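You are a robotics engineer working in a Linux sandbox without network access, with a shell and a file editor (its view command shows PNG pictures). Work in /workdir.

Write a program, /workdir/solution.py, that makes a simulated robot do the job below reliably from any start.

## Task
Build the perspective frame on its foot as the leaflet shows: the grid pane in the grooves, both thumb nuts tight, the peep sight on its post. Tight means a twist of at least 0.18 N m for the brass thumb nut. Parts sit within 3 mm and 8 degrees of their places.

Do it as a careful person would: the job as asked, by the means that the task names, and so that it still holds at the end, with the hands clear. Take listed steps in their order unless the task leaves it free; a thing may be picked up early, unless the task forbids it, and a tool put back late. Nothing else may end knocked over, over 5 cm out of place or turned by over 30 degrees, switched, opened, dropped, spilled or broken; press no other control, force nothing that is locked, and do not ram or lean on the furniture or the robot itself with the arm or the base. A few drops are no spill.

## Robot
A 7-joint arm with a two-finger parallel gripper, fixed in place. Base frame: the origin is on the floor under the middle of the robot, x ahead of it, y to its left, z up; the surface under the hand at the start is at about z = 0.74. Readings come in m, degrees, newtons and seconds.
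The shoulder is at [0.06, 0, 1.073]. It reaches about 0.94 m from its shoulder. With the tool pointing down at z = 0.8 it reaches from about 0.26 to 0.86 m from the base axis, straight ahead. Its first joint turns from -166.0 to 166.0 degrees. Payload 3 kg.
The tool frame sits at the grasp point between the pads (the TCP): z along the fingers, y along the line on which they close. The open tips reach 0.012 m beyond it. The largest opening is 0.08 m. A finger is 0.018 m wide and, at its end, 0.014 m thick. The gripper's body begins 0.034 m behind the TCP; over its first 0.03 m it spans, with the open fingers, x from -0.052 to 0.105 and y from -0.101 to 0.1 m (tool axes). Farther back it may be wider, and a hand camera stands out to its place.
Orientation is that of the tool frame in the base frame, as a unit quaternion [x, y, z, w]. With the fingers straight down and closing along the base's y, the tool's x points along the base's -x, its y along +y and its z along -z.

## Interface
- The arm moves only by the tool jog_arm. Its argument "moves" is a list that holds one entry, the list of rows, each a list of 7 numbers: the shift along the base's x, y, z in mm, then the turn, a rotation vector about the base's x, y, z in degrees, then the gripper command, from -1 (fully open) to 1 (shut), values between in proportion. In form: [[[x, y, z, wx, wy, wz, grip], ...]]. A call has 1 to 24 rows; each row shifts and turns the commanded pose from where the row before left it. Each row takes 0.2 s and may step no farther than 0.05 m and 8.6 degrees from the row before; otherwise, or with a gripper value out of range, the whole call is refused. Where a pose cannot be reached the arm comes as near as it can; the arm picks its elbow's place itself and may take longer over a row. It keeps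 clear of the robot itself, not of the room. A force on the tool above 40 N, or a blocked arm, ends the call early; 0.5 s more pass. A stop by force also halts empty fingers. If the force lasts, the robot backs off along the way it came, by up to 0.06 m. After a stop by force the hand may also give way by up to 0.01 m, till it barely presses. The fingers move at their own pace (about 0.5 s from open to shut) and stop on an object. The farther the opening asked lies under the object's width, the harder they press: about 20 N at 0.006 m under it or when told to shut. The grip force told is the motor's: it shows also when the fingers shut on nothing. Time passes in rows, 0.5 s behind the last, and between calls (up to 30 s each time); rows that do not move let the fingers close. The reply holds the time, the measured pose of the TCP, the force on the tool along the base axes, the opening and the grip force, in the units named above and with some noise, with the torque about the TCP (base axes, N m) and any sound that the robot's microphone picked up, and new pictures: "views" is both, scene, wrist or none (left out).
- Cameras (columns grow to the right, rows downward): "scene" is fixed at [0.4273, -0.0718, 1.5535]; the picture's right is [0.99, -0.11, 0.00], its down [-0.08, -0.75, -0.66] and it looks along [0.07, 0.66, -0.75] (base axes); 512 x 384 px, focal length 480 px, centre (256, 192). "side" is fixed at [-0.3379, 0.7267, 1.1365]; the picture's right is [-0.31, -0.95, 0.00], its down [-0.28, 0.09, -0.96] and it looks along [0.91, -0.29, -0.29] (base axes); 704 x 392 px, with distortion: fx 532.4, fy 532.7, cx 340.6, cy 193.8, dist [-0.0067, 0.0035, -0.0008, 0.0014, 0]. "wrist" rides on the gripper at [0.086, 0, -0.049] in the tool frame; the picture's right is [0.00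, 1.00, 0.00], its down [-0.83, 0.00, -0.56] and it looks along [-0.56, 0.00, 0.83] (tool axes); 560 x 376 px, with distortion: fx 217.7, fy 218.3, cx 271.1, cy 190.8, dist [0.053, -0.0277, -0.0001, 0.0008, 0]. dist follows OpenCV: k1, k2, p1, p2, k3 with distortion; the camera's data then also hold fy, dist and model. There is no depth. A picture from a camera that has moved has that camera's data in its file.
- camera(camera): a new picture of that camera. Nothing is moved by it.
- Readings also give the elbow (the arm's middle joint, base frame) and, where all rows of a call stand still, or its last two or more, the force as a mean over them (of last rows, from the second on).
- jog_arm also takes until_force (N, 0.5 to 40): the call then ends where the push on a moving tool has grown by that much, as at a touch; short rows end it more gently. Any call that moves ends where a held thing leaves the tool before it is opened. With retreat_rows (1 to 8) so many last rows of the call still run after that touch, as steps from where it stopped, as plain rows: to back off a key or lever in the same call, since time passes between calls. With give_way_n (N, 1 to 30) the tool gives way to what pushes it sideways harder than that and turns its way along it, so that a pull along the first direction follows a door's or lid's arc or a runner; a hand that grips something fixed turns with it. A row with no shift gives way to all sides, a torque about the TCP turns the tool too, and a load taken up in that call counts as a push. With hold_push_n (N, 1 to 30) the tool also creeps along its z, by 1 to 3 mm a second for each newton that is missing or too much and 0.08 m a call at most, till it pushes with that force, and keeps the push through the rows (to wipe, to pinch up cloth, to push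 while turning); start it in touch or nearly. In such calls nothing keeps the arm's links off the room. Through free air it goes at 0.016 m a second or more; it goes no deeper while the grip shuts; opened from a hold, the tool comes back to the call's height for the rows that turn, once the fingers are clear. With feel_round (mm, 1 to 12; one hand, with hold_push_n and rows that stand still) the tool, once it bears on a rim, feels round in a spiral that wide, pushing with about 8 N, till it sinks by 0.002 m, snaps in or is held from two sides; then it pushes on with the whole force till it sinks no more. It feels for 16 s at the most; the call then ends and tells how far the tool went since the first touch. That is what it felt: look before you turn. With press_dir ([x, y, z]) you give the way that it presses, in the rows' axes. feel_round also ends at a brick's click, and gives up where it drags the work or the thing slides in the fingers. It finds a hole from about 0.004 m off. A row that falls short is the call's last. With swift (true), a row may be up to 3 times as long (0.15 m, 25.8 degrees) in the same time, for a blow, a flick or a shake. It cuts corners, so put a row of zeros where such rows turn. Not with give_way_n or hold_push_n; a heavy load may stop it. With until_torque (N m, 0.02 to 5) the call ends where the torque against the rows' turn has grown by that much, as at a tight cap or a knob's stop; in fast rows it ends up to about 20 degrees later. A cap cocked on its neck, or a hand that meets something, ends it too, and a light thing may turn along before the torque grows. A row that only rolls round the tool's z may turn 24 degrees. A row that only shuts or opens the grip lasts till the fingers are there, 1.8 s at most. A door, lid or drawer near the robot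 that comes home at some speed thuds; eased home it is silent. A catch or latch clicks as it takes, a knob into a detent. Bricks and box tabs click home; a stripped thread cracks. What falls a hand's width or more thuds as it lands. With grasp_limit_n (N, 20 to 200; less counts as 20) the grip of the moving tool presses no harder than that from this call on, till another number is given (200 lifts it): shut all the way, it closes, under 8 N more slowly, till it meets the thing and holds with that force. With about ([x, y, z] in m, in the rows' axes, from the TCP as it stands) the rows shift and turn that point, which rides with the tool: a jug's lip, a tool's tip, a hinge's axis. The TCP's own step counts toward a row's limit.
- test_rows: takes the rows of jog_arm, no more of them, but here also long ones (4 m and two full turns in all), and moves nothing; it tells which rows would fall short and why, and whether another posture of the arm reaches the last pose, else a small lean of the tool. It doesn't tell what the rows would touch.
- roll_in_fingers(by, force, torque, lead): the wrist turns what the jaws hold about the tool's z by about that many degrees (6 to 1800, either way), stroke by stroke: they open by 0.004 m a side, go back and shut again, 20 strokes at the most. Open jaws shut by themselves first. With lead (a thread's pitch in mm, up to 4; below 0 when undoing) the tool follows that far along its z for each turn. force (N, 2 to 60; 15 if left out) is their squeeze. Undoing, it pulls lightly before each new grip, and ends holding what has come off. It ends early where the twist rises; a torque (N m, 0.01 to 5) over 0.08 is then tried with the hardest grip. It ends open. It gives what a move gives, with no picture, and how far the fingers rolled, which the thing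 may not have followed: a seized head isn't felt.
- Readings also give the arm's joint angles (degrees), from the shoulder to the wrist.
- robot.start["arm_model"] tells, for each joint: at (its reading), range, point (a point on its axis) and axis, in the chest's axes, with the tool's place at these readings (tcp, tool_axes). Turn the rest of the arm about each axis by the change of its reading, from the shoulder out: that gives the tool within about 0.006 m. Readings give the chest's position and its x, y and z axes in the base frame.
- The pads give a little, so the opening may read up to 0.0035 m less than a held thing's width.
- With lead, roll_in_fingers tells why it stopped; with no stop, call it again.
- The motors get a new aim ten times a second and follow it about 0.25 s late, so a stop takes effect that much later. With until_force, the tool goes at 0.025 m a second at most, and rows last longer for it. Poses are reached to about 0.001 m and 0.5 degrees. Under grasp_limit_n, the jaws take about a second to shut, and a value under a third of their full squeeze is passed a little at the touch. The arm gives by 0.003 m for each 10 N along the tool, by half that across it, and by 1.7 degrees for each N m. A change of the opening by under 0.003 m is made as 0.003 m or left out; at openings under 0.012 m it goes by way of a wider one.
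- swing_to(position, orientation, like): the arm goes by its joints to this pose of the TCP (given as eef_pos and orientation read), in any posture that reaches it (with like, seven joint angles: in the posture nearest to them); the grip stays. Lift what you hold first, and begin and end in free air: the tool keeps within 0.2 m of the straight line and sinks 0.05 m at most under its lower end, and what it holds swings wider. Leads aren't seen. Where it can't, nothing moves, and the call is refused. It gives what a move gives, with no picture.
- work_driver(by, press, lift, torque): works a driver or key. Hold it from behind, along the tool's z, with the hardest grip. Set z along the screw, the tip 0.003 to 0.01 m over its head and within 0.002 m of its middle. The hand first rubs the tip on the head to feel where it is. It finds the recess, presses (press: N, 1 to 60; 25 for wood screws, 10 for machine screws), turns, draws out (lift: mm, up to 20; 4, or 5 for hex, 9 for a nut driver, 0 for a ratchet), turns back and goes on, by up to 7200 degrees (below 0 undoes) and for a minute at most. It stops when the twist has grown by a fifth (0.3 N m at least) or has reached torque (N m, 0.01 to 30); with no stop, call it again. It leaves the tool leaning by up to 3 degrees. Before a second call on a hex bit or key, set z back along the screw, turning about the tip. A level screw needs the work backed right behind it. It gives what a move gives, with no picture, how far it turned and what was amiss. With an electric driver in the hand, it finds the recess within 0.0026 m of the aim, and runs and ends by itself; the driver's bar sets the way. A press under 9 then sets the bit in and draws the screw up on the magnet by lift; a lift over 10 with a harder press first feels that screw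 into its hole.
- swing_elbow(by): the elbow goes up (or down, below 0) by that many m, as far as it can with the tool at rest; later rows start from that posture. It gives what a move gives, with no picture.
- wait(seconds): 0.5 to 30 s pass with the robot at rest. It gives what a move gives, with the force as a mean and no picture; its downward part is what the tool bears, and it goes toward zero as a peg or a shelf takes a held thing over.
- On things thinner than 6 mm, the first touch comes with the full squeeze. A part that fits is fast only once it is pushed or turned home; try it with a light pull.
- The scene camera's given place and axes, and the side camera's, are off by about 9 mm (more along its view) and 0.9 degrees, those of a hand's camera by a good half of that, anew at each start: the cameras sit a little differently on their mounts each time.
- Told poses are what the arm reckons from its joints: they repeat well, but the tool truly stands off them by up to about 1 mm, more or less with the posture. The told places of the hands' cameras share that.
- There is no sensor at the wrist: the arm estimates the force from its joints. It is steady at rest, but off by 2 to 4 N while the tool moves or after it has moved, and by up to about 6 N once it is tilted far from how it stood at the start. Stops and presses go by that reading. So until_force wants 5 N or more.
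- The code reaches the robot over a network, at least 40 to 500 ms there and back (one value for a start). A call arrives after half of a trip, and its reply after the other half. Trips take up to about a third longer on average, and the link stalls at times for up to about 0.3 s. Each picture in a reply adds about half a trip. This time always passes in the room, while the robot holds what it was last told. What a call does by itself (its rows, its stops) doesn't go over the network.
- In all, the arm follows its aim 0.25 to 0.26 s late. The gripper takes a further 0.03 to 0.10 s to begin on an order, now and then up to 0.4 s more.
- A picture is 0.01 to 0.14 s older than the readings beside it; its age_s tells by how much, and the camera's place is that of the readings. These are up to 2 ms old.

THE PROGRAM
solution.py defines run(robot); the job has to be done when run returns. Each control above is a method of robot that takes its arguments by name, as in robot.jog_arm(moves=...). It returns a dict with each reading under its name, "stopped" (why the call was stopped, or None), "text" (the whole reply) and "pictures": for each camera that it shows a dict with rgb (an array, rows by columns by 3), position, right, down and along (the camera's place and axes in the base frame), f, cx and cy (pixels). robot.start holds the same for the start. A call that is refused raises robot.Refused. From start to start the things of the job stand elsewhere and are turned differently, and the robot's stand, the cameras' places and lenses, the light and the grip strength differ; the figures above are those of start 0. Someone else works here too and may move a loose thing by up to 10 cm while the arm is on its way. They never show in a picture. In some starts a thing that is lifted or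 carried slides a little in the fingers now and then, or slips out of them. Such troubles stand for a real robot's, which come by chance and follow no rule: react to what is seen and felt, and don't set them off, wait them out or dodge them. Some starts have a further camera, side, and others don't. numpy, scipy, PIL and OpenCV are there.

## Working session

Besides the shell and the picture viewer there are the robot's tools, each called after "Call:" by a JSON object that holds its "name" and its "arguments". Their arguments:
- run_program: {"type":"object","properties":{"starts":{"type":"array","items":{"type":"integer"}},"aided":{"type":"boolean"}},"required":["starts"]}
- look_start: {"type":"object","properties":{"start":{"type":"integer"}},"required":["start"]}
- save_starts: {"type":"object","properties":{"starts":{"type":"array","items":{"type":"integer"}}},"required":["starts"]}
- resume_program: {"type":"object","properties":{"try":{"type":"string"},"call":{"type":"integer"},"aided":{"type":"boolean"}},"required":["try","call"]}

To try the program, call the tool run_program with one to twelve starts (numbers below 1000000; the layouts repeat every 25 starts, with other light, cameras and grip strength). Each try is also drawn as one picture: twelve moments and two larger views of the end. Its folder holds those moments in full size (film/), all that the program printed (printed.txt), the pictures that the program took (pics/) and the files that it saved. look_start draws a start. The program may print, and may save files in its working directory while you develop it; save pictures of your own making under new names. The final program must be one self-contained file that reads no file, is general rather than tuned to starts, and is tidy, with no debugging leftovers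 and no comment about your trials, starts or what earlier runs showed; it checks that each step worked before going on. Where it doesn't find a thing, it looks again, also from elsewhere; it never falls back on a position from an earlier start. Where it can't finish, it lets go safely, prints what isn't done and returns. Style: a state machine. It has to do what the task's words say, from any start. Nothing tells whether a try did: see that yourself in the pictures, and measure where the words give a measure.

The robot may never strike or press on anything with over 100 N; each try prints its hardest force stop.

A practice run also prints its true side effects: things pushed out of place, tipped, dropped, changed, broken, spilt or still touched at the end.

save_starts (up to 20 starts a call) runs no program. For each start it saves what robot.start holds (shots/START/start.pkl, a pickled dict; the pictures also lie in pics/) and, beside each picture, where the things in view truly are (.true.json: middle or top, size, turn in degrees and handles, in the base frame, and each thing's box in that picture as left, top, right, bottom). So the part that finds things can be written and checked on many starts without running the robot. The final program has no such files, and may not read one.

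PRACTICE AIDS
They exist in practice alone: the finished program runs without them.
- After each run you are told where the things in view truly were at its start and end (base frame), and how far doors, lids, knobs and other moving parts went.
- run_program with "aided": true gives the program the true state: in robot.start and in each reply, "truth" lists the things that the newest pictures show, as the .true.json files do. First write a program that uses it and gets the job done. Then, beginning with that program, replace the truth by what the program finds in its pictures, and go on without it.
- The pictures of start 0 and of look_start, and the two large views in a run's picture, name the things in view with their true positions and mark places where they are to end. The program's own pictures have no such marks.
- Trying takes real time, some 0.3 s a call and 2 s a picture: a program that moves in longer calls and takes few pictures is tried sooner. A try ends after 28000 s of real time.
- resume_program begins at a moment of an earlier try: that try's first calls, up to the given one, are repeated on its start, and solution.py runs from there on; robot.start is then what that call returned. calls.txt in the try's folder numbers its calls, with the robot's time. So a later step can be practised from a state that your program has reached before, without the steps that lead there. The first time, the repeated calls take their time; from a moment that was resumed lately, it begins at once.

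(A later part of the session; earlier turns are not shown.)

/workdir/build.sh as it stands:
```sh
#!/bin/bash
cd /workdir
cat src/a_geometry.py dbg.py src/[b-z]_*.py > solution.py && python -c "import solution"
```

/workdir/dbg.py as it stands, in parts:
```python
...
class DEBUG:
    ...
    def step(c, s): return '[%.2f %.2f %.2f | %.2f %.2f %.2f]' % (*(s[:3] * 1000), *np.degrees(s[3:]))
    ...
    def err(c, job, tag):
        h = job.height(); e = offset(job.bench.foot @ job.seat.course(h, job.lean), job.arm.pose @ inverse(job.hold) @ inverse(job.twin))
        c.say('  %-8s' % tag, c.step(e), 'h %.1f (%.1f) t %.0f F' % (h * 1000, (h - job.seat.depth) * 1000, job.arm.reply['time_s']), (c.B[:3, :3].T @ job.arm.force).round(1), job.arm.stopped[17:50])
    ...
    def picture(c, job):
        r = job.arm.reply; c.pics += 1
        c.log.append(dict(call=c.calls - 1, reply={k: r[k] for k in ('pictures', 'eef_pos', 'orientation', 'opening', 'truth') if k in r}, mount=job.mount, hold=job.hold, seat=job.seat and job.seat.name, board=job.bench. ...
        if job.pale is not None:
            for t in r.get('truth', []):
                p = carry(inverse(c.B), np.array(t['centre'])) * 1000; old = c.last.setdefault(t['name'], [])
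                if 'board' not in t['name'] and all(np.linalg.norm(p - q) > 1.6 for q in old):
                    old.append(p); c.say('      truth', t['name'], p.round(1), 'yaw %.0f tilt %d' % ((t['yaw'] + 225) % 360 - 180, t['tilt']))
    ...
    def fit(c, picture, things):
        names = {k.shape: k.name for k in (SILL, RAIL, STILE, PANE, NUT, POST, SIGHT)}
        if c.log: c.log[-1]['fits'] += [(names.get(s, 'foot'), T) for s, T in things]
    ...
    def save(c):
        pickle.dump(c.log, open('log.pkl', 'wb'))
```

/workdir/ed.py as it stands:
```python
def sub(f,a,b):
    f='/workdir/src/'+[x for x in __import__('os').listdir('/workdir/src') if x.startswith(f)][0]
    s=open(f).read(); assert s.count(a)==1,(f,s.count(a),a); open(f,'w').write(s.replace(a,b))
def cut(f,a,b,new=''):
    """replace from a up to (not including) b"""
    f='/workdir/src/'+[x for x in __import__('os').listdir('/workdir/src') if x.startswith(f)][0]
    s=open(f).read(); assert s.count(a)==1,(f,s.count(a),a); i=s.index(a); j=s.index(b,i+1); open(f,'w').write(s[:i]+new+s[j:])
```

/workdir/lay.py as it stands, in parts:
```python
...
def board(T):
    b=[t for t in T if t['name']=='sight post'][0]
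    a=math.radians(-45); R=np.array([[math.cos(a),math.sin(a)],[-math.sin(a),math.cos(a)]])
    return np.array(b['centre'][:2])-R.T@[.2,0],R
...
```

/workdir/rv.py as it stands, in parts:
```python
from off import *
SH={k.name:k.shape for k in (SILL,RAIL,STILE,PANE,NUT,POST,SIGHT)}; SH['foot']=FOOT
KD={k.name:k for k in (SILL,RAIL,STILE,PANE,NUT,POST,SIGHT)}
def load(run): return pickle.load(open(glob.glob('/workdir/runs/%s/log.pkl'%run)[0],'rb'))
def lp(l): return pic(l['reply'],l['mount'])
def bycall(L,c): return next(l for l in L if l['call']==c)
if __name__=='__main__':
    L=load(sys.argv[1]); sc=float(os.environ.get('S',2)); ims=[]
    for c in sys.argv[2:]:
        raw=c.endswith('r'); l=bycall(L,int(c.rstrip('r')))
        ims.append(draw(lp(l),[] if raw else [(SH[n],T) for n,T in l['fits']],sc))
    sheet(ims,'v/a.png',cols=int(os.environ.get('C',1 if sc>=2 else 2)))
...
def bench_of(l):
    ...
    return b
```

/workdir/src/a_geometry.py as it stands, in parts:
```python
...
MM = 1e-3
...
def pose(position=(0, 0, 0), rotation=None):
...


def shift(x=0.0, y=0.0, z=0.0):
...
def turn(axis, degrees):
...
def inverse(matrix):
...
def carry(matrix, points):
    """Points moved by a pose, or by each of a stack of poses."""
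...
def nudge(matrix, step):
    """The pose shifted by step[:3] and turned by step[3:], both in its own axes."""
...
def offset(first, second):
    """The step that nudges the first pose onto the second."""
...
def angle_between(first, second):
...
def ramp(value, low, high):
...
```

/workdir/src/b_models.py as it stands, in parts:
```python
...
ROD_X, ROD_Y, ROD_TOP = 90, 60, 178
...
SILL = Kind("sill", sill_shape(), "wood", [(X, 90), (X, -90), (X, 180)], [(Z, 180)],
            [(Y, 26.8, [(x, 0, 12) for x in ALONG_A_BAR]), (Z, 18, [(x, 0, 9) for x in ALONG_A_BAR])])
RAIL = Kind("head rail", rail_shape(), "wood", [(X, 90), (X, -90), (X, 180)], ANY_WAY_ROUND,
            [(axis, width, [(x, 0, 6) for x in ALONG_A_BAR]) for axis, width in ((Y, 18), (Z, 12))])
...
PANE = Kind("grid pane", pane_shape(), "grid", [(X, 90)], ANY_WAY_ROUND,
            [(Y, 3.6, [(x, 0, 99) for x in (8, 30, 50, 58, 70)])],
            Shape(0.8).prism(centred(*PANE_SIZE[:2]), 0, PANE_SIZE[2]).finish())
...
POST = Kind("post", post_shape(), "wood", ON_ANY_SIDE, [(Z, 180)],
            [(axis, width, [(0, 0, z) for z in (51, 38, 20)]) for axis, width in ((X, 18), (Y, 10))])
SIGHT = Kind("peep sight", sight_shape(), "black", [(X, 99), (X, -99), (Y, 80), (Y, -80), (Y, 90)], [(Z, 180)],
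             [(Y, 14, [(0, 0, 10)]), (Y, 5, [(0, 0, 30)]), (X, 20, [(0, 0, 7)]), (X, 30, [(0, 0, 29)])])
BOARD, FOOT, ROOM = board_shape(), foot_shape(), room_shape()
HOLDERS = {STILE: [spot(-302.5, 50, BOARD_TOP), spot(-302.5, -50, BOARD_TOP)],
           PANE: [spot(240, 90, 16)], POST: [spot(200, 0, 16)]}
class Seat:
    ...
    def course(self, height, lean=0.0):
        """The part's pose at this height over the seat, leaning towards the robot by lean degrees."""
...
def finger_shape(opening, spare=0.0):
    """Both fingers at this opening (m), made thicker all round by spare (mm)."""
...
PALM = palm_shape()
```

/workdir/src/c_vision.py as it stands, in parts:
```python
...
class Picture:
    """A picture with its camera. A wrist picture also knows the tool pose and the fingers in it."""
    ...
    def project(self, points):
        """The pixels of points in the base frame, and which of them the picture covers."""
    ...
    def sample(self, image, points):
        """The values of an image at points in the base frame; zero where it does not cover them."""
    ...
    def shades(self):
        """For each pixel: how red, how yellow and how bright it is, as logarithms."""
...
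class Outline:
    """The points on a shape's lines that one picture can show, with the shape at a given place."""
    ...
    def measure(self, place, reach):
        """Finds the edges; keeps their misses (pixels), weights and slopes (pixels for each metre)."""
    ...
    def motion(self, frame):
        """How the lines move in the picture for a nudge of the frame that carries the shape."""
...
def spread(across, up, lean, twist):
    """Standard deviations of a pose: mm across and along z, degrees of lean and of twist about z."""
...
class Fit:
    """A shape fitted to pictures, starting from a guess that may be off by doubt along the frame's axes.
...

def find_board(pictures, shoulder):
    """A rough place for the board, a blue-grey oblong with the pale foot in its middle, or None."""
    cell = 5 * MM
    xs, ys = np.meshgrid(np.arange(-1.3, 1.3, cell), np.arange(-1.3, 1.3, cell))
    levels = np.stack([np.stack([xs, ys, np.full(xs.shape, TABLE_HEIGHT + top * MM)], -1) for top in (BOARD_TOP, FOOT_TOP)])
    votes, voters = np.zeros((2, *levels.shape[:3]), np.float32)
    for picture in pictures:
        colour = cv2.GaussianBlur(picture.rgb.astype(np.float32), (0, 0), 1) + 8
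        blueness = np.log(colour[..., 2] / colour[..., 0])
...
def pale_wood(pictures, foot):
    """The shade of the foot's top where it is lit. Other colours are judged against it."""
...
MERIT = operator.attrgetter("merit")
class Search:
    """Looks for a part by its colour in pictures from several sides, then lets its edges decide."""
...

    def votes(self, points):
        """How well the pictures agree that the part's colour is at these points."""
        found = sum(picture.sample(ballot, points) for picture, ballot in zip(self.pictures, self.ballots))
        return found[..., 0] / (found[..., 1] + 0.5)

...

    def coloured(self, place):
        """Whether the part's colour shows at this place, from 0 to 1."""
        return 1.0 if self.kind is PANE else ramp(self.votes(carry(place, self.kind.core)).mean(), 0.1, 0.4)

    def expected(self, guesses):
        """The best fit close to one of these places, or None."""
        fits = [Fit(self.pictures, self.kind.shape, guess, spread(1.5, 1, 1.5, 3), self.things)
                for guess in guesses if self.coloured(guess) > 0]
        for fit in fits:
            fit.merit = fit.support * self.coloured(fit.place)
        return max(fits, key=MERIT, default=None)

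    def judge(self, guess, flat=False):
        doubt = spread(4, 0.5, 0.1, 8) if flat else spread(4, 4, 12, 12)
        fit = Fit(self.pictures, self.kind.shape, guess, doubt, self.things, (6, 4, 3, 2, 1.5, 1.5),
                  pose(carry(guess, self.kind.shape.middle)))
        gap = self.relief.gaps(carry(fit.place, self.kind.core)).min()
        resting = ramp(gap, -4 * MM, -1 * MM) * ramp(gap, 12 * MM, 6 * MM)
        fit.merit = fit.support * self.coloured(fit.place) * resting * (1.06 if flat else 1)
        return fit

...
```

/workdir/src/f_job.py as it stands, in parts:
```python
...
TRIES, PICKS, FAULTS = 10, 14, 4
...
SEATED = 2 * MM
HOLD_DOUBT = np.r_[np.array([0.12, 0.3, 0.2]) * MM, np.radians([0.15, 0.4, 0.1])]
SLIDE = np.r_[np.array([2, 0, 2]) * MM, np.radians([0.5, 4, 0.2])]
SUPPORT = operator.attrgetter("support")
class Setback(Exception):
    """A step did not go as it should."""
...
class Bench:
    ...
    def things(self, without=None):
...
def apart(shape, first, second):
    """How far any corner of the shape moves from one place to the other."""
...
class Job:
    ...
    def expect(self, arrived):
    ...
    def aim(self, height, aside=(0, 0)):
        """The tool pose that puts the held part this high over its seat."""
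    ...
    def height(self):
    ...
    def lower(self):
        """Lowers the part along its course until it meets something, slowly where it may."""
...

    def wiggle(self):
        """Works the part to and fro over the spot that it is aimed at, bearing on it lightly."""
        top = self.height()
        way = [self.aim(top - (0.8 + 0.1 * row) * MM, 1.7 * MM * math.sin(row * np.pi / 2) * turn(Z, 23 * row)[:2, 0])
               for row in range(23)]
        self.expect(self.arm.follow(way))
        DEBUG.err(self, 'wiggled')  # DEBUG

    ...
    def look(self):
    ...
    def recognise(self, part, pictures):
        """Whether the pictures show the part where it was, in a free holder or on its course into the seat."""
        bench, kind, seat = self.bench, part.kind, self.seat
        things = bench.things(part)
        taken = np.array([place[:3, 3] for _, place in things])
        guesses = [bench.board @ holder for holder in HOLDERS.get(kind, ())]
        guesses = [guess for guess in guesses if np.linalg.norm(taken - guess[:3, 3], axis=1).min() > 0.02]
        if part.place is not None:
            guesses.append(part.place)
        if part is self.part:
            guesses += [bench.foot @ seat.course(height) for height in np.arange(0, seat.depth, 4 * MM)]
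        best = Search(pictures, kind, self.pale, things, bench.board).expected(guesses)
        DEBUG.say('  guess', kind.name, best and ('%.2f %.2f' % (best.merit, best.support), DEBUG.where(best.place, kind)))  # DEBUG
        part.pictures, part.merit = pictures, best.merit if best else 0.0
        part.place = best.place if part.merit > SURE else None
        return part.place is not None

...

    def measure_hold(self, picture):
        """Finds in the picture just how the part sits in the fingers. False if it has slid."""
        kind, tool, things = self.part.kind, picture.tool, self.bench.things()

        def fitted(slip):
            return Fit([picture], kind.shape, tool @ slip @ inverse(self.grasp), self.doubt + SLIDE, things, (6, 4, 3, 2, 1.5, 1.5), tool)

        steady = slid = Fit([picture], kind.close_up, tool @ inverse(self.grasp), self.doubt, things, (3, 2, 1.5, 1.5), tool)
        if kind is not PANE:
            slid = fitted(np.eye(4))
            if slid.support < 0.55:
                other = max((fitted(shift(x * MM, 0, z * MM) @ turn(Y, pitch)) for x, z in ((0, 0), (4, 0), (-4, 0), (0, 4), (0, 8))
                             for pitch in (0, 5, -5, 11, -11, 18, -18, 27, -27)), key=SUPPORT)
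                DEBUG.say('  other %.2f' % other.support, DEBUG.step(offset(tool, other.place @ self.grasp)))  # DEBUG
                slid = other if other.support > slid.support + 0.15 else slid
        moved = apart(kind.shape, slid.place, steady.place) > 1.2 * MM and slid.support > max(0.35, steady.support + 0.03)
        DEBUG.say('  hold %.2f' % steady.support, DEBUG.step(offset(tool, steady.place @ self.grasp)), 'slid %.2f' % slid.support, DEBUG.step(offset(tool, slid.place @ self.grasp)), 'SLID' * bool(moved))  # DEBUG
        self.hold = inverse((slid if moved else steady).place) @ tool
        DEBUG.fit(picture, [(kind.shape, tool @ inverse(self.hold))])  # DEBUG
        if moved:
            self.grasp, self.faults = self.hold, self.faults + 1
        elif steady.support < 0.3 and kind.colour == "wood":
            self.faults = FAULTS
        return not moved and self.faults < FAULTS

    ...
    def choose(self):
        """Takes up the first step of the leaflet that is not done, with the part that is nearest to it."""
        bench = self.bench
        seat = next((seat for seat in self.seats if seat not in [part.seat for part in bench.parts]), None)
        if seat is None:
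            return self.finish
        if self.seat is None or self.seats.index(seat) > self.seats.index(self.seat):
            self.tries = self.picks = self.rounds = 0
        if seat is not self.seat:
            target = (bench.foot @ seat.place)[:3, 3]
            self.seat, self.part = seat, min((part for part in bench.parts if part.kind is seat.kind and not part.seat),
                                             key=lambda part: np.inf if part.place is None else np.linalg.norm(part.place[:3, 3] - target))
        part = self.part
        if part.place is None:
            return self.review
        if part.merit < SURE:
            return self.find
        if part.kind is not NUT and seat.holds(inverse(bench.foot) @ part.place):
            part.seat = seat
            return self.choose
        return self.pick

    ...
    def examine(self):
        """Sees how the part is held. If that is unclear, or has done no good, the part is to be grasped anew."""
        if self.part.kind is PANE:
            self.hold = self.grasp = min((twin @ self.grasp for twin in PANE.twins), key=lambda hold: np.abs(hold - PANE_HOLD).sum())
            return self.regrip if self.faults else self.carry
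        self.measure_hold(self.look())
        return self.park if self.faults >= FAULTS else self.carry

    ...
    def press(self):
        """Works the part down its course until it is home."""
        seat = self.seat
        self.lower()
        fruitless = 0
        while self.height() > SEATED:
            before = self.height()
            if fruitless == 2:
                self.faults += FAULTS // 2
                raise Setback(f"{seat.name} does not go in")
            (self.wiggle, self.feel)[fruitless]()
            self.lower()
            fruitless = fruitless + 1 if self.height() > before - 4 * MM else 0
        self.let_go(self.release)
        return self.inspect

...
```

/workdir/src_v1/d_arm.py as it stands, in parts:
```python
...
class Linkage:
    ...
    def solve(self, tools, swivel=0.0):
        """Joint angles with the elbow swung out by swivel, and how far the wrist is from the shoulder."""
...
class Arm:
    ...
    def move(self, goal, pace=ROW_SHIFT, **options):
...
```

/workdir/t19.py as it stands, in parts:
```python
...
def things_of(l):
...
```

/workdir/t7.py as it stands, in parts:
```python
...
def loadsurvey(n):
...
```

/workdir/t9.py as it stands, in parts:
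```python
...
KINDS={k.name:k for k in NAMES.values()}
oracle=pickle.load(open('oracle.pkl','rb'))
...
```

```bash
cd /workdir && python - <<'EOF'
from ed import *
sub('f','np.array([0.12, 0.3, 0.2]) * MM, np.radians([0.15, 0.4, 0.1])','np.array([0.18, 0.3, 0.34]) * MM, np.radians([0.3, 0.4, 0.1])')
sub('f','''    def measure_hold(self, picture):
        """Finds in the picture just how the part sits in the fingers. False if it has slid."""''','''    def measure_hold(self, picture, suspect=False):
        """Finds in the picture just how the part sits in the fingers. False if it has slid; a suspect needs less proof."""''')
sub('f','''        moved = apart(kind.shape, slid.place, steady.place) > 1.2 * MM and slid.support > max(0.35, steady.support + 0.03)
''','''        proof = max(0.4, steady.support + (0.06 if suspect else 0.2))
        moved = slid.support > proof and apart(kind.shape, slid.place, steady.place) > 1.2 * MM
''')
sub('f','''        self.measure_hold(self.look())
        return self.park if''','''        if self.part.kind is not SIGHT:
            self.measure_hold(self.look(), self.faults > 0)
        return self.park if''')
sub('f','''    def wiggle(self):''','''    def straighten(self):
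        """Levels a bar that one of the rods has cocked in the fingers, by raising its low end."""
        faults = self.faults
        if not self.measure_hold(self.look(), True):
            ends = carry(self.arm.pose @ inverse(self.hold), np.outer([1, -1], X) * ROD_X * MM)
            self.expect(self.arm.move(self.aim(self.height() + np.ptp(ends[:, 2]) / 2), 2 * MM))
            DEBUG.err(self, 'levelled')  # DEBUG
        self.faults = faults

    def wiggle(self):''')
sub('f','''        self.lower()
        fruitless = 0
        while self.height() > SEATED:
            before = self.height()
            if fruitless == 2:
                self.faults += FAULTS // 2
                raise Setback(f"{seat.name} does not go in")
            (self.wiggle, self.feel)[fruitless]()
            self.lower()
            fruitless = fruitless + 1 if self.height() > before - 4 * MM else 0
''','''        remedies = [self.wiggle, self.wiggle, self.feel] if seat.guide else [self.wiggle, self.feel]
        self.lower()
        fruitless, lowest = 0, self.height()
        while self.height() > SEATED:
            if fruitless == len(remedies):
                self.faults += FAULTS // 2
                raise Setback(f"{seat.name} does not go in")
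            if seat.guide:
                self.straighten()
            remedies[fruitless]()
            self.lower()
            fruitless += 1
            if self.height() < lowest - 6 * MM:
                fruitless, lowest = 0, self.height()
''')
sub('f','''            guesses += [bench.foot @ seat.course(height) for height in np.arange(0, seat.depth, 4 * MM)]
''','''            guesses += [bench.foot @ seat.course(height) @ turn(Y, cocked) for height in np.arange(0, seat.depth, 4 * MM)
                        for cocked in ((0, 2, -2, 4, -4) if kind in (SILL, RAIL) else (0,))]
''')
sub('f','''            return self.review
        part.merit, part.confirmed''','''            raise Setback(f"the {part.kind.name} is not where it seemed to be")
        part.merit, part.confirmed''')
sub('c','''    def votes(self, points):
        """How well the pictures agree that the part's colour is at these points."""''','''    def votes(self, points, unseen=0.0):
        """How well the pictures agree that the part's colour is at these points; unseen where they can't tell."""''')
sub('c','return found[..., 0] / (found[..., 1] + 0.5)','return (found[..., 0] + 0.5 * unseen) / (found[..., 1] + 0.5)')
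sub('c','''    def coloured(self, place):''','''    def coloured(self, place, unseen=0.0):''')
sub('c','ramp(self.votes(carry(place, self.kind.core)).mean(), 0.1, 0.4)','ramp(self.votes(carry(place, self.kind.core), unseen).mean(), 0.1, 0.4)')
sub('c','for guess in guesses if self.coloured(guess) > 0]','for guess in guesses if self.coloured(guess, 0.5) > 0.3]')
sub('c','fit.merit = fit.support * self.coloured(fit.place)\n        return','fit.merit = fit.support * self.coloured(fit.place, 0.5) * ramp(fit.amount, 0, 30)\n        return')
EOF
./build.sh; python - <<'EOF'
from rv import *
L=load('021_start200'); print([(l['call'],l['seat'][4:8]) for l in L if 115<l['call']<230])
ls=[l for l in L if 116<l['call']<=136][:9]; P=[lp(l) for l in ls]; b=bench_of(ls[0]); pale=ls[0]['pale']
post=[p for p in b.parts if p.kind is POST][0]
S=Search(P,POST,pale,b.things(post),b.board); T=b.board@HOLDERS[POST][0]
c=carry(T,POST.core); print(S.votes(c).mean(),S.votes(c,0.5).mean(),S.expected([T]).merit)
ims=[]
for p,B in zip(P,S.ballots):
    px,cov=p.project(c)
    if cov.all():
        x,y=px.mean(0).astype(int); s=np.s_[max(0,y-30):y+30,max(0,x-30):x+30]
        a=np.vstack([p.rgb[s],(np.dstack([B[s][...,0],B[s][...,1],0*B[s][...,0]])*255).astype(np.uint8)]); ims.append(cv2.resize(a,(180,360)))
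        print(p.sample(B,c).mean(0),(p.sample(p.shades(),c)-pale).mean(0))
from PIL import Image; Image.fromarray(np.hstack(ims)).save('v/a.png')
EOF
```

```text
[(121, 'head'), (123, 'head'), (125, 'head'), (127, 'head'), (129, 'head'), (131, 'head'), (133, 'head'), (135, 'head'), (137, 'head'), (139, 'head'), (141, 'head'), (143, 'head'), (146, 'head'), (151, 'head'), (154, 'head'), (156, 'head'), (164, 'head'), (168, 'righ'), (173, 'righ'), (176, 'righ'), (183, 'righ'), (187, 'left'), (192, 'left'), (195, 'left'), (197, 'left'), (206, 'left'), (209, 'post'), (211, 'post'), (213, 'post'), (215, 'post'), (217, 'post'), (219, 'post'), (221, 'post'), (223, 'post'), (225, 'post'), (228, 'post')]
0.30354708371289374 0.41186267394381104 0.7039394569732653
[0.31 0.7 ] [ 0.33  0.36 -1.28]
[0.14 0.4 ] [ 0.38  0.49 -1.22]
[0.   0.52] [ 0.27  0.36 -0.81]
[0.24 0.35] [ 0.47  0.44 -1.63]
[0.35 0.37] [ 0.62  0.45 -2.11]
[0.41 0.74] [ 0.37  0.56 -1.13]
```

View /workdir/v/a.png

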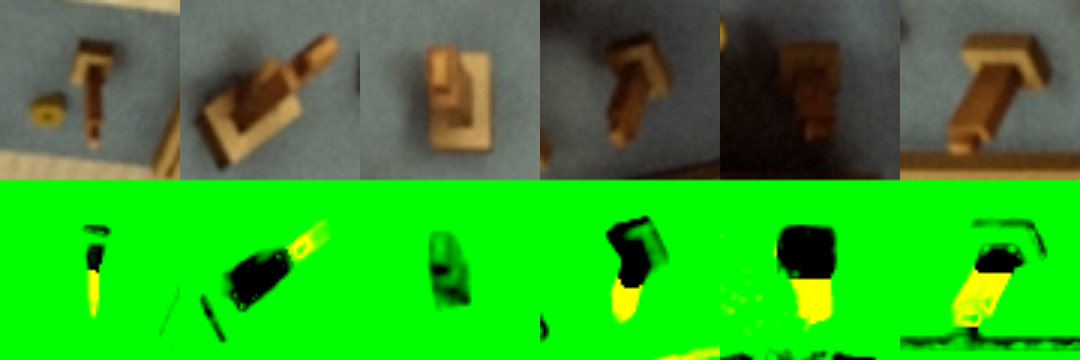

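```bash
cd /workdir && python - <<'EOF'
from ed import *
cut('c','    def coloured(self, place','    def judge(','''    def colouring(self, place, unseen=0.0):
        return self.votes(carry(place, self.kind.core), unseen).mean()

    def expected(self, guesses):
        """The best fit close to one of these places, or None."""
        fits = [Fit(self.pictures, self.kind.shape, guess, spread(1.5, 1, 1.5, 3), self.things)
                for guess in guesses if self.kind is PANE or self.colouring(guess, 0.5) > 0.2]
        for fit in fits:
            fit.merit = fit.support * ramp(fit.amount, 0, 30)
        return max(fits, key=MERIT, default=None)

''')
sub('c','self.coloured(fit.place) * resting','ramp(self.colouring(fit.place), 0.1, 0.4) * resting')
EOF
./build.sh; python - <<'EOF'
from t9 import *
out={}
for n in list(oracle)[::2]:
    L,P,bo,fo=loadsurvey(n); pale=pale_wood(P,fo); line=''
    for nm in ('post','stile','head rail'):
        T=[r[1] for r in oracle[n] if r[0]==nm][0]; k=KINDS[nm]; c=carry(T,k.core); c=c[c[:,2]>0.74+(0.035 if nm=='post' else 0)]
        v=np.array([np.median((p.sample(p.shades(),c)-pale),0) for p in P if p.project(c)[1].all()])
        line+=' %s r %.2f..%.2f..%.2f y-r %.2f |'%(nm,*np.percentile(v[:,0],[0,50,100]),np.median(v[:,1]-v[:,0]))
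    g=carry(bo,np.array([[x,y,0] for x in range(-400,400,20) for y in (-200,-250,-300)])*MM)
    v=np.vstack([(p.sample(p.shades(),g)-pale)[p.project(g)[1]] for p in P])
    print(n,line,'table r',np.percentile(v[:,0],[50,95,99]).round(2))
EOF
```

```text
100  post r 0.25..0.43..0.63 y-r 0.03 | stile r 0.45..0.53..0.62 y-r -0.09 | head rail r 0.43..0.48..0.52 y-r 0.01 | table r [0.   0.28 0.48]
102  post r 0.30..0.46..0.67 y-r -0.02 | stile r 0.48..0.57..0.67 y-r -0.13 | head rail r 0.39..0.50..0.53 y-r -0.00 | table r [0.02 0.35 0.46]
104  post r 0.30..0.50..0.73 y-r -0.08 | stile r 0.58..0.67..0.76 y-r -0.15 | head rail r 0.44..0.54..0.58 y-r -0.07 | table r [0.02 0.35 0.47]
106  post r 0.31..0.49..0.71 y-r -0.02 | stile r 0.61..0.69..0.76 y-r -0.06 | head rail r 0.46..0.57..0.67 y-r -0.03 | table r [0.1  0.39 0.67]
108  post r 0.32..0.50..0.72 y-r -0.06 | stile r 0.60..0.68..0.77 y-r -0.23 | head rail r 0.41..0.52..0.61 y-r -0.05 | table r [0.02 0.34 0.51]
110  post r 0.31..0.50..0.71 y-r -0.05 | stile r 0.55..0.61..0.67 y-r -0.08 | head rail r 0.48..0.57..0.70 y-r -0.14 | table r [0.02 0.37 0.48]
112  post r 0.37..0.54..0.75 y-r -0.03 | stile r 0.64..0.73..0.82 y-r -0.24 | head rail r 0.44..0.53..0.66 y-r -0.18 | table r [0.08 0.42 0.62]
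114  post r 0.29..0.47..0.69 y-r 0.02 | stile r 0.57..0.63..0.69 y-r -0.08 | head rail r 0.39..0.46..0.60 y-r -0.07 | table r [0.07 0.44 0.65]
116  post r 0.29..0.49..0.67 y-r 0.05 | stile r 0.50..0.58..0.66 y-r -0.11 | head rail r 0.43..0.50..0.55 y-r -0.03 | table r [0.01 0.26 0.46]
119  post r 0.28..0.44..0.66 y-r -0.00 | stile r 0.52..0.59..0.65 y-r -0.06 | head rail r 0.43..0.51..0.62 y-r -0.03 | table r [0.02 0.3  0.48]
121  post r 0.30..0.47..0.69 y-r 0.00 | stile r 0.46..0.56..0.67 y-r -0.12 | head rail r 0.40..0.45..0.50 y-r -0.04 | table r [0.02 0.32 0.46]
123  post r 0.34..0.51..0.75 y-r -0.05 | stile r 0.64..0.71..0.77 y-r -0.10 | head rail r 0.51..0.60..0.70 y-r -0.07 | table r [0.13 0.44 0.65]
```

```bash
cd /workdir && sed -n '/== pick the grid/,/== pick the head/p' runs/021_start212/debug.txt | grep -v "^   \.\|== choose\|== examine\|opening" | cut -c1-150; for n in 200 201 203 207 208 209 210 211 213 215; do sed -n '/== pick the grid/,/== pick the head/p' runs/021_start$n/debug.txt | grep "picking\|seating" | tr -d '\n' | cut -c1-190; echo; done; python - <<'EOF'
from rv import *
ims=[]
for r in ('021_start212','021_start210','021_start207'):
    L=load(r); ls=[l for l in L if 'scene' in l['reply']['pictures']][:2]
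    for l in ls:
        p=Picture(l['reply']['pictures']['scene']); c=p.project(carry(l['foot'],np.array([[0,0.06,0.2]])))[0][0].astype(int)
        ims.append(cv2.resize(p.rgb[max(0,c[1]-75):max(0,c[1]-75)+170,c[0]-75:c[0]+75],None,fx=3,fy=3,interpolation=cv2.INTER_CUBIC))
from PIL import Image
Image.fromarray(np.vstack([np.hstack(ims[0::2]),np.hstack(ims[1::2])])).save('v/a.png')
EOF
```

```text
== pick the grid pane call 109
  picking 9.3 (188.9,91.0,118.6) z[ 0.26  0.07 -0.96] x-0 grasp [-50.78   0.   101.9 ] 0.0036000000000000003 0.022 
  refit 0.78 0.47 [-0.11 -0.10 0.12 | -0.09 0.09 0.04] [0.01 -0.74 -0.01 | 0.00 0.00 0.04]
== carry the grid pane call 118
  seating 0 0.014 (-50.7,59.4,151.8) z[ 0.26 -0.   -0.97] x-0
      truth grid pane [-13.6  58.4 202.9] yaw 1 tilt 9
  hold 0.15 [-0.00 -0.10 0.01 | 0.08 0.01 0.05] slid 0.15 [-0.00 -0.10 0.01 | 0.08 0.01 0.05] 
  foot 0.95 207 [0.23 0.45 0.04 | 0.02 -0.01 -0.07]
== slot the grid pane call 121
  over     [5.65 2.49 2.05 | 0.71 -2.22 -0.14] h 125.2 (15.2) t 276 F [ 4.7  1.1 12.6] 
  first    [7.47 3.95 2.25 | 1.16 -2.42 -0.13] h 124.1 (14.1) t 282 F [ 7.6  1.8 25.9] 
  pushed   [3.30 4.14 2.26 | 1.16 -2.42 -0.13] h 125.0 (15.0) t 283 F [ 6.4  1.8 24.5] 
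  second   [3.29 3.98 0.32 | 1.02 -0.34 0.09] h 123.0 (13.0) t 289 F [ 4.3  2.2 23.1] 
      truth grid pane [-15.   58.4 197.9] yaw 0 tilt 15
  entered  [4.24 5.73 0.24 | 1.24 -0.25 0.02] h 122.6 (12.6) t 291 F [-0.4  1.6  1.9] 
SETBACK the grid pane does not go into its grooves
== recover the grid pane call 128
== regrip the grid pane call 129
  standing (0.0,-35.0,37.6) z[-0.  0.  1.] x-0 (-50.7,-35.0,140.2) z[ 0.26 -0.   -0.97] x-0
      truth grid pane [ -5.  -34.9  89.8] yaw 0 tilt 0
  along -5.80
== carry the grid pane call 137
  seating 0 0.014 (14.3,59.7,148.2) z[ 0. -0. -1.] x-0
      truth grid pane [  1.3  60.5 226.9] yaw -1 tilt 0
  hold 0.53 [-0.03 -0.22 0.04 | -0.14 0.01 0.26] slid 0.53 [-0.03 -0.22 0.04 | -0.14 0.01 0.26] 
  foot 0.93 202 [-0.71 -0.49 -0.05 | -0.03 0.01 0.05]
== slot the grid pane call 140
  over     [-3.21 -0.04 0.76 | 0.11 2.68 -0.07] h 117.6 (7.6) t 315 F [-1.1 -0.4 -2.2] 
  first    [-2.71 0.55 0.73 | 0.16 2.57 -0.07] h 108.8 (-1.2) t 321 F [-0.2  1.2 -2.8] 
  pushed   [-0.94 0.68 0.92 | 0.15 3.19 -0.07] h 109.1 (-0.9) t 322 F [-5.   3.2 -3.3] 
  second   [-0.45 0.22 0.05 | -0.21 0.19 -0.18] h 106.0 (-4.0) t 328 F [-2.2  1.1 -2.8] 
      truth grid pane [ -0.9  59.8 197.9] yaw 0 tilt 0
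  entered  [-0.24 -0.12 0.04 | 0.05 0.17 -0.07] h 95.8 (-14.2) t 330 F [-2.6  2.  -1.7] 
  lowered  [-0.98 0.66 -0.02 | 0.03 -0.09 0.03] h 0.3 (-109.7) t 335 F [-2.3 -0.6  1.9] 
== inspect the grid pane call 150
      truth grid pane [ -0.9  59.9 101.9] yaw 0 tilt 0
  foot 0.94 172 [-0.10 0.22 0.00 | -0.03 0.02 0.03]
  inspect 0.63 131 [0.92 -1.72 -0.49 | -0.89 -0.27 -0.15]
== pick the head rail call 151
  picking 5.4 (182.1,90.9,115.8) z[ 0.13  0.   -0.99] x180 grasp [-58.   0.  99.] 0.0036000000000000003 0.022   seating 0 0.014 (-58.3,59.6,148.4) z[ 0.13 -0.   -0.99] x-180

  picking 5.1 (182.1,90.3,115.9) z[ 0.13  0.   -0.99] x-0 grasp [-58.   0.  99.] 0.0036000000000000003 0.022   seating 0 0.014 (58.4,59.8,147.8) z[-0.13  0.   -0.99] x-180

  picking 9.3 (188.9,90.6,119.1) z[ 0.26  0.07 -0.96] x-0 grasp [-50.78   0.   101.9 ] 0.0036000000000000003 0.022   seating 0 0.014 (-50.4,59.6,151.2) z[ 0.26  0.   -0.97] x0

  picking 4.6 (189.8,91.1,116.0) z[ 0.13 -0.   -0.99] x180 grasp [-50.   0.  99.] 0.0036000000000000003 0.022   seating 0 0.014 (49.9,59.7,148.1) z[-0.13 -0.   -0.99] x0

  picking 9.2 (189.4,90.6,118.8) z[ 0.26  0.07 -0.96] x-0 grasp [-50.78   0.   101.9 ] 0.0036000000000000003 0.022   seating 0 0.014 (-50.5,59.5,151.1) z[ 0.26  0.   -0.97] x-0

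  picking 4.3 (189.9,90.7,116.0) z[ 0.13 -0.   -0.99] x0 grasp [-50.  -0.  99.] 0.0036000000000000003 0.022   picking 3.9 (189.7,90.1,115.6) z[ 0.13  0.   -0.99] x180 grasp [-50.   0.  99.] 

  picking 18.2 (176.4,90.5,129.1) z[ 0.38  0.14 -0.91] x-0 grasp [-63.55   0.   112.4 ] 0.0036000000000000003 0.022   seating 0 0.014 (-63.9,59.0,161.0) z[ 0.38  0.   -0.92] x-0

  picking 5.9 (181.7,91.0,115.8) z[ 0.13 -0.   -0.99] x-0 grasp [-58.   0.  99.] 0.0036000000000000003 0.022   seating 0 0.014 (57.3,59.6,148.0) z[-0.13 -0.   -0.99] x-180

  picking 7.1 (181.8,90.7,116.2) z[ 0.13  0.07 -0.99] x-0 grasp [-58.  -0.  99.] 0.0036000000000000003 0.022   seating 0 0.014 (-57.5,59.4,147.7) z[ 0.13 -0.   -0.99] x-0

  picking 9.6 (189.2,90.9,118.6) z[ 0.26  0.07 -0.96] x-0 grasp [-50.78  -0.   101.9 ] 0.0036000000000000003 0.022   seating 0 0.014 (-50.8,59.6,150.6) z[ 0.26 -0.   -0.97] x0
```

View /workdir/v/a.png

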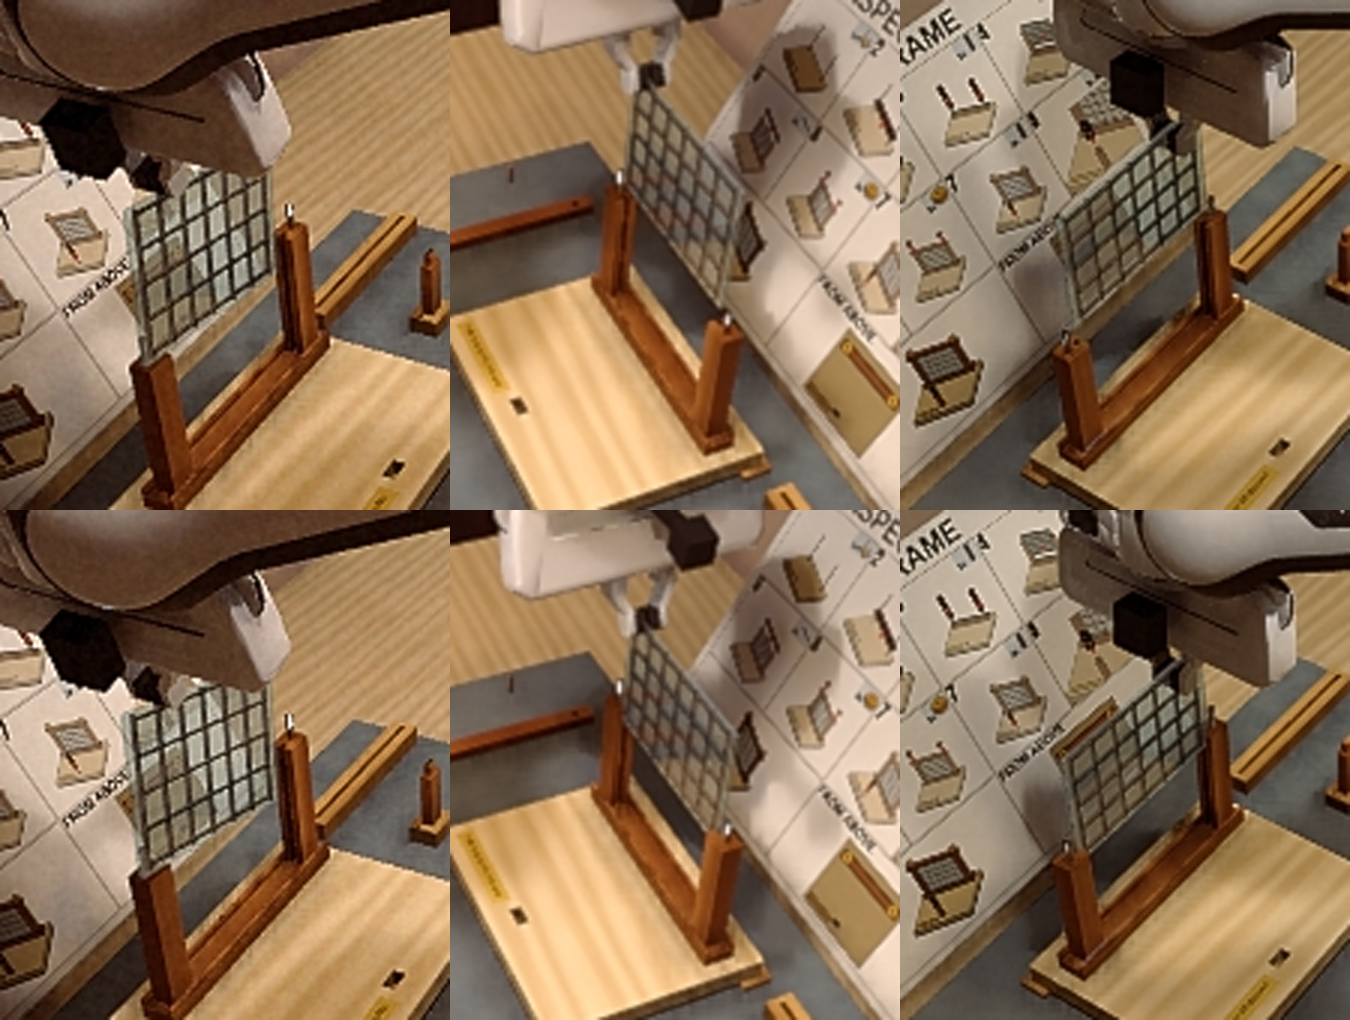

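```bash
cd /workdir && python - <<'EOF'
from ed import *
sub('c','''def find_board(''','''def align(picture, things):
    """Corrects the place of a fixed camera, so that the known things are where its picture shows them."""
    told = picture.camera
    for reach in (16, 16, 12, 12, 8, 8, 5, 4, 3, 2, 1.5, 1.5):
        normal = np.diag(spread(9, 15, 0.9, 0.9) ** -2.0)
        pull = -normal @ offset(told, picture.camera)
        for shape, place in things[:2] if reach > 4 else things:
            outline = Outline(picture, shape, place, [thing for thing in things if thing[1] is not place])
            if len(outline.shown) > 5:
                outline.measure(place, reach)
                slopes = -outline.motion(picture.camera)
                normal += slopes.T @ (slopes * outline.weight[:, None])
                pull += slopes.T @ (outline.weight * outline.miss)
        picture.camera = nudge(picture.camera, np.linalg.solve(normal, pull))


def find_board(''')
EOF
./build.sh; cat > t21.py <<'EOF'
from t19 import *
import time
for d in sorted(glob.glob('/workdir/runs/'+sys.argv[1])):
    L=load(d.split('/')[-1]); cams=[]
    for l in [l for l in L if 'scene' in l['reply']['pictures'] and l['hold'] is not None]:
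        t0=time.time(); r=l['reply']; p=Picture(r['pictures']['scene']); th=things_of(l); told=p.camera
        tool=pose(r['eef_pos'],Rotation.from_quat(r['orientation']).as_matrix())
        p.screens=[(PALM,tool),(finger_shape(0.004,1.5),tool)]
        align(p,th); fs=Fit([p],FOOT,th[1][1],spread(.1,.1,.01,.01),th[2:],(1.5,)).support
        g=tool@inverse(l['hold']); D=np.r_[np.array([3,0.5,3])*MM,np.radians([0.3,4,0.3])]
        st=Fit([p],PANE.shape,g,HOLD_DOUBT,th,(2,1.5,1.5),tool)
        F=[Fit([p],PANE.shape,tool@shift(x*MM,0,z*MM)@turn(Y,a)@inverse(l['hold']),D,th,(4,3,2,1.5,1.5),tool) for x,z in ((0,0),(0,7)) for a in (0,4,-4,8,-8,12,-12,17,-17,23,-23)]
        f=max(F,key=SUPPORT); t=[t for t in r['truth'] if t['name']=='grid pane']
        e=tool[:3,:3].T@(carry(f.place,PANE.shape.middle)-t[0]['centre'])*1000 if t else 0
        print(d[-3:],l['call'],'foot %.2f'%fs,'steady %.2f best %.2f n%.0f'%(st.support,f.support,f.amount),DEBUG.step(offset(tool,f.place@l['hold'])),'err',np.round(e,1),'tilt %.1f/%s'%(angle_between(abs(f.place[:3,2]),Z),t and t[0]['tilt']),'%.1fs'%(time.time()-t0))
EOF
python t21.py '02[01]_*'
```

```text
202 208 foot 0.90 steady 0.52 best 0.55 n35 [-0.99 -0.09 -0.80 | 0.05 1.66 -0.02] err [ 0.8 -0.6 -3.2] tilt 1.4/0 0.6s
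202 214 foot 0.88 steady 0.43 best 0.45 n33 [-1.02 -0.12 -1.20 | 0.03 1.65 -0.00] err [ 0.2 -0.  -3.1] tilt 1.4/0 0.6s
206 97 foot 0.88 steady 0.86 best 0.88 n145 [1.61 -0.19 -1.05 | 0.15 0.46 0.07] err [ 1.8  0.2 -1.6] tilt 0.4/0 0.8s
206 103 foot 0.87 steady 0.84 best 0.86 n137 [1.72 -0.18 -1.22 | 0.12 0.17 0.04] err [ 2.3  0.2 -2.3] tilt 0.2/0 0.8s
200 95 foot 0.90 steady 0.76 best 0.78 n129 [-1.95 0.27 -1.77 | -0.02 0.65 0.08] err [-1.9  1.  -2. ] tilt 0.7/0 0.8s
200 101 foot 0.91 steady 0.74 best 0.75 n122 [-1.07 0.18 -1.19 | -0.09 0.68 0.07] err [-0.6  0.3 -1.4] tilt 0.9/0 0.8s
201 98 foot 0.91 steady 0.69 best 0.79 n116 [3.38 0.35 -2.62 | 0.06 -0.20 0.12] err [ 3.4  0.4 -3. ] tilt 0.5/0 0.8s
201 104 foot 0.91 steady 0.63 best 0.73 n109 [3.52 0.34 -2.42 | 0.07 0.02 0.07] err [ 3.4  0.6 -2.8] tilt 0.4/1 0.8s
207 114 foot 0.91 steady 0.87 best 0.91 n139 [-0.59 -0.17 -2.20 | 0.07 -0.26 -0.20] err [-1.7 -0.6 -3.1] tilt 0.1/0 0.7s
207 120 foot 0.91 steady 0.89 best 0.92 n133 [-0.86 -0.17 -2.18 | 0.06 -0.15 -0.15] err [-1.7  0.5 -3. ] tilt 0.2/0 0.7s
208 324 foot 0.91 steady 0.81 best 0.84 n177 [-1.64 -0.24 -1.98 | 0.29 0.07 0.10] err [-1.3 -0.1 -2.2] tilt 0.2/0 0.7s
208 330 foot 0.90 steady 0.84 best 0.87 n158 [-1.32 -0.18 -2.01 | 0.20 0.20 0.05] err [-0.5 -0.4 -1.8] tilt 0.3/0 0.7s
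209 171 foot 0.48 steady 0.11 best 0.79 n146 [-8.76 0.59 6.34 | -0.32 -0.87 -0.71] err [-8.8  1.6  5.2] tilt 0.9/0 0.7s
209 177 foot 0.51 steady 0.10 best 0.63 n120 [-7.82 0.51 7.78 | -0.13 -3.11 -0.54] err [-10.6   1.1   4.5] tilt 2.9/0 0.6s
210 96 foot 0.89 steady 0.82 best 0.86 n135 [2.33 -0.22 -1.31 | -0.06 -0.54 -0.04] err [ 3.5 -0.5 -2.1] tilt 0.5/1 0.7s
210 102 foot 0.88 steady 0.77 best 0.81 n129 [2.48 -0.23 -1.30 | -0.01 -0.09 0.01] err [ 4.3 -0.1 -1.9] tilt 0.1/0 0.7s
211 98 foot 0.46 steady 0.11 best 0.63 n170 [-8.18 -0.54 3.70 | 0.21 -1.65 0.24] err [-9.9 -0.5  4.6] tilt 1.4/0 0.8s
211 104 foot 0.41 steady 0.11 best 0.51 n171 [4.33 -0.08 12.64 | 0.26 1.05 0.02] err [ 5.5 -0.5 11.8] tilt 1.0/0 0.7s
212 122 foot 0.89 steady 0.19 best 0.73 n152 [-2.04 -0.30 -4.42 | -0.01 -6.83 -0.33] err [ 11.3  -1.9 -22.3] tilt 6.8/10 0.7s
212 128 foot 0.87 steady 0.15 best 0.64 n140 [-2.95 -0.15 -2.30 | -0.10 -5.46 0.02] err [ 17.2  -6.5 -21.6] tilt 5.1/15 0.7s
212 141 foot 0.91 steady 0.89 best 0.91 n185 [1.20 -0.04 -0.88 | 0.04 -0.16 -0.11] err [ 0.2  0.2 -3. ] tilt 0.1/0 0.8s
212 147 foot 0.91 steady 0.91 best 0.92 n161 [0.05 -0.11 -1.38 | 0.07 -0.37 -0.10] err [-0.   0.5 -3.2] tilt 0.3/0 0.8s
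213 97 foot 0.92 steady 0.64 best 0.80 n138 [-0.47 -0.22 -2.94 | 0.47 -0.50 -0.23] err [-1.2  0.5 -3.8] tilt 0.7/0 0.7s
213 103 foot 0.92 steady 0.71 best 0.81 n96 [-0.34 -0.16 -2.66 | 0.26 -0.45 -0.18] err [-1.1  0.  -4. ] tilt 0.3/1 0.6s
215 95 foot 0.91 steady 0.77 best 0.92 n85 [-2.07 -0.27 -3.25 | 0.23 0.05 -0.13] err [-0.1 -0.2 -4. ] tilt 0.2/0 0.7s
215 101 foot 0.90 steady 0.81 best 0.92 n77 [-1.75 -0.25 -3.34 | 0.09 -0.04 -0.11] err [-0.1 -0.  -3.9] tilt 0.2/0 0.7s
```

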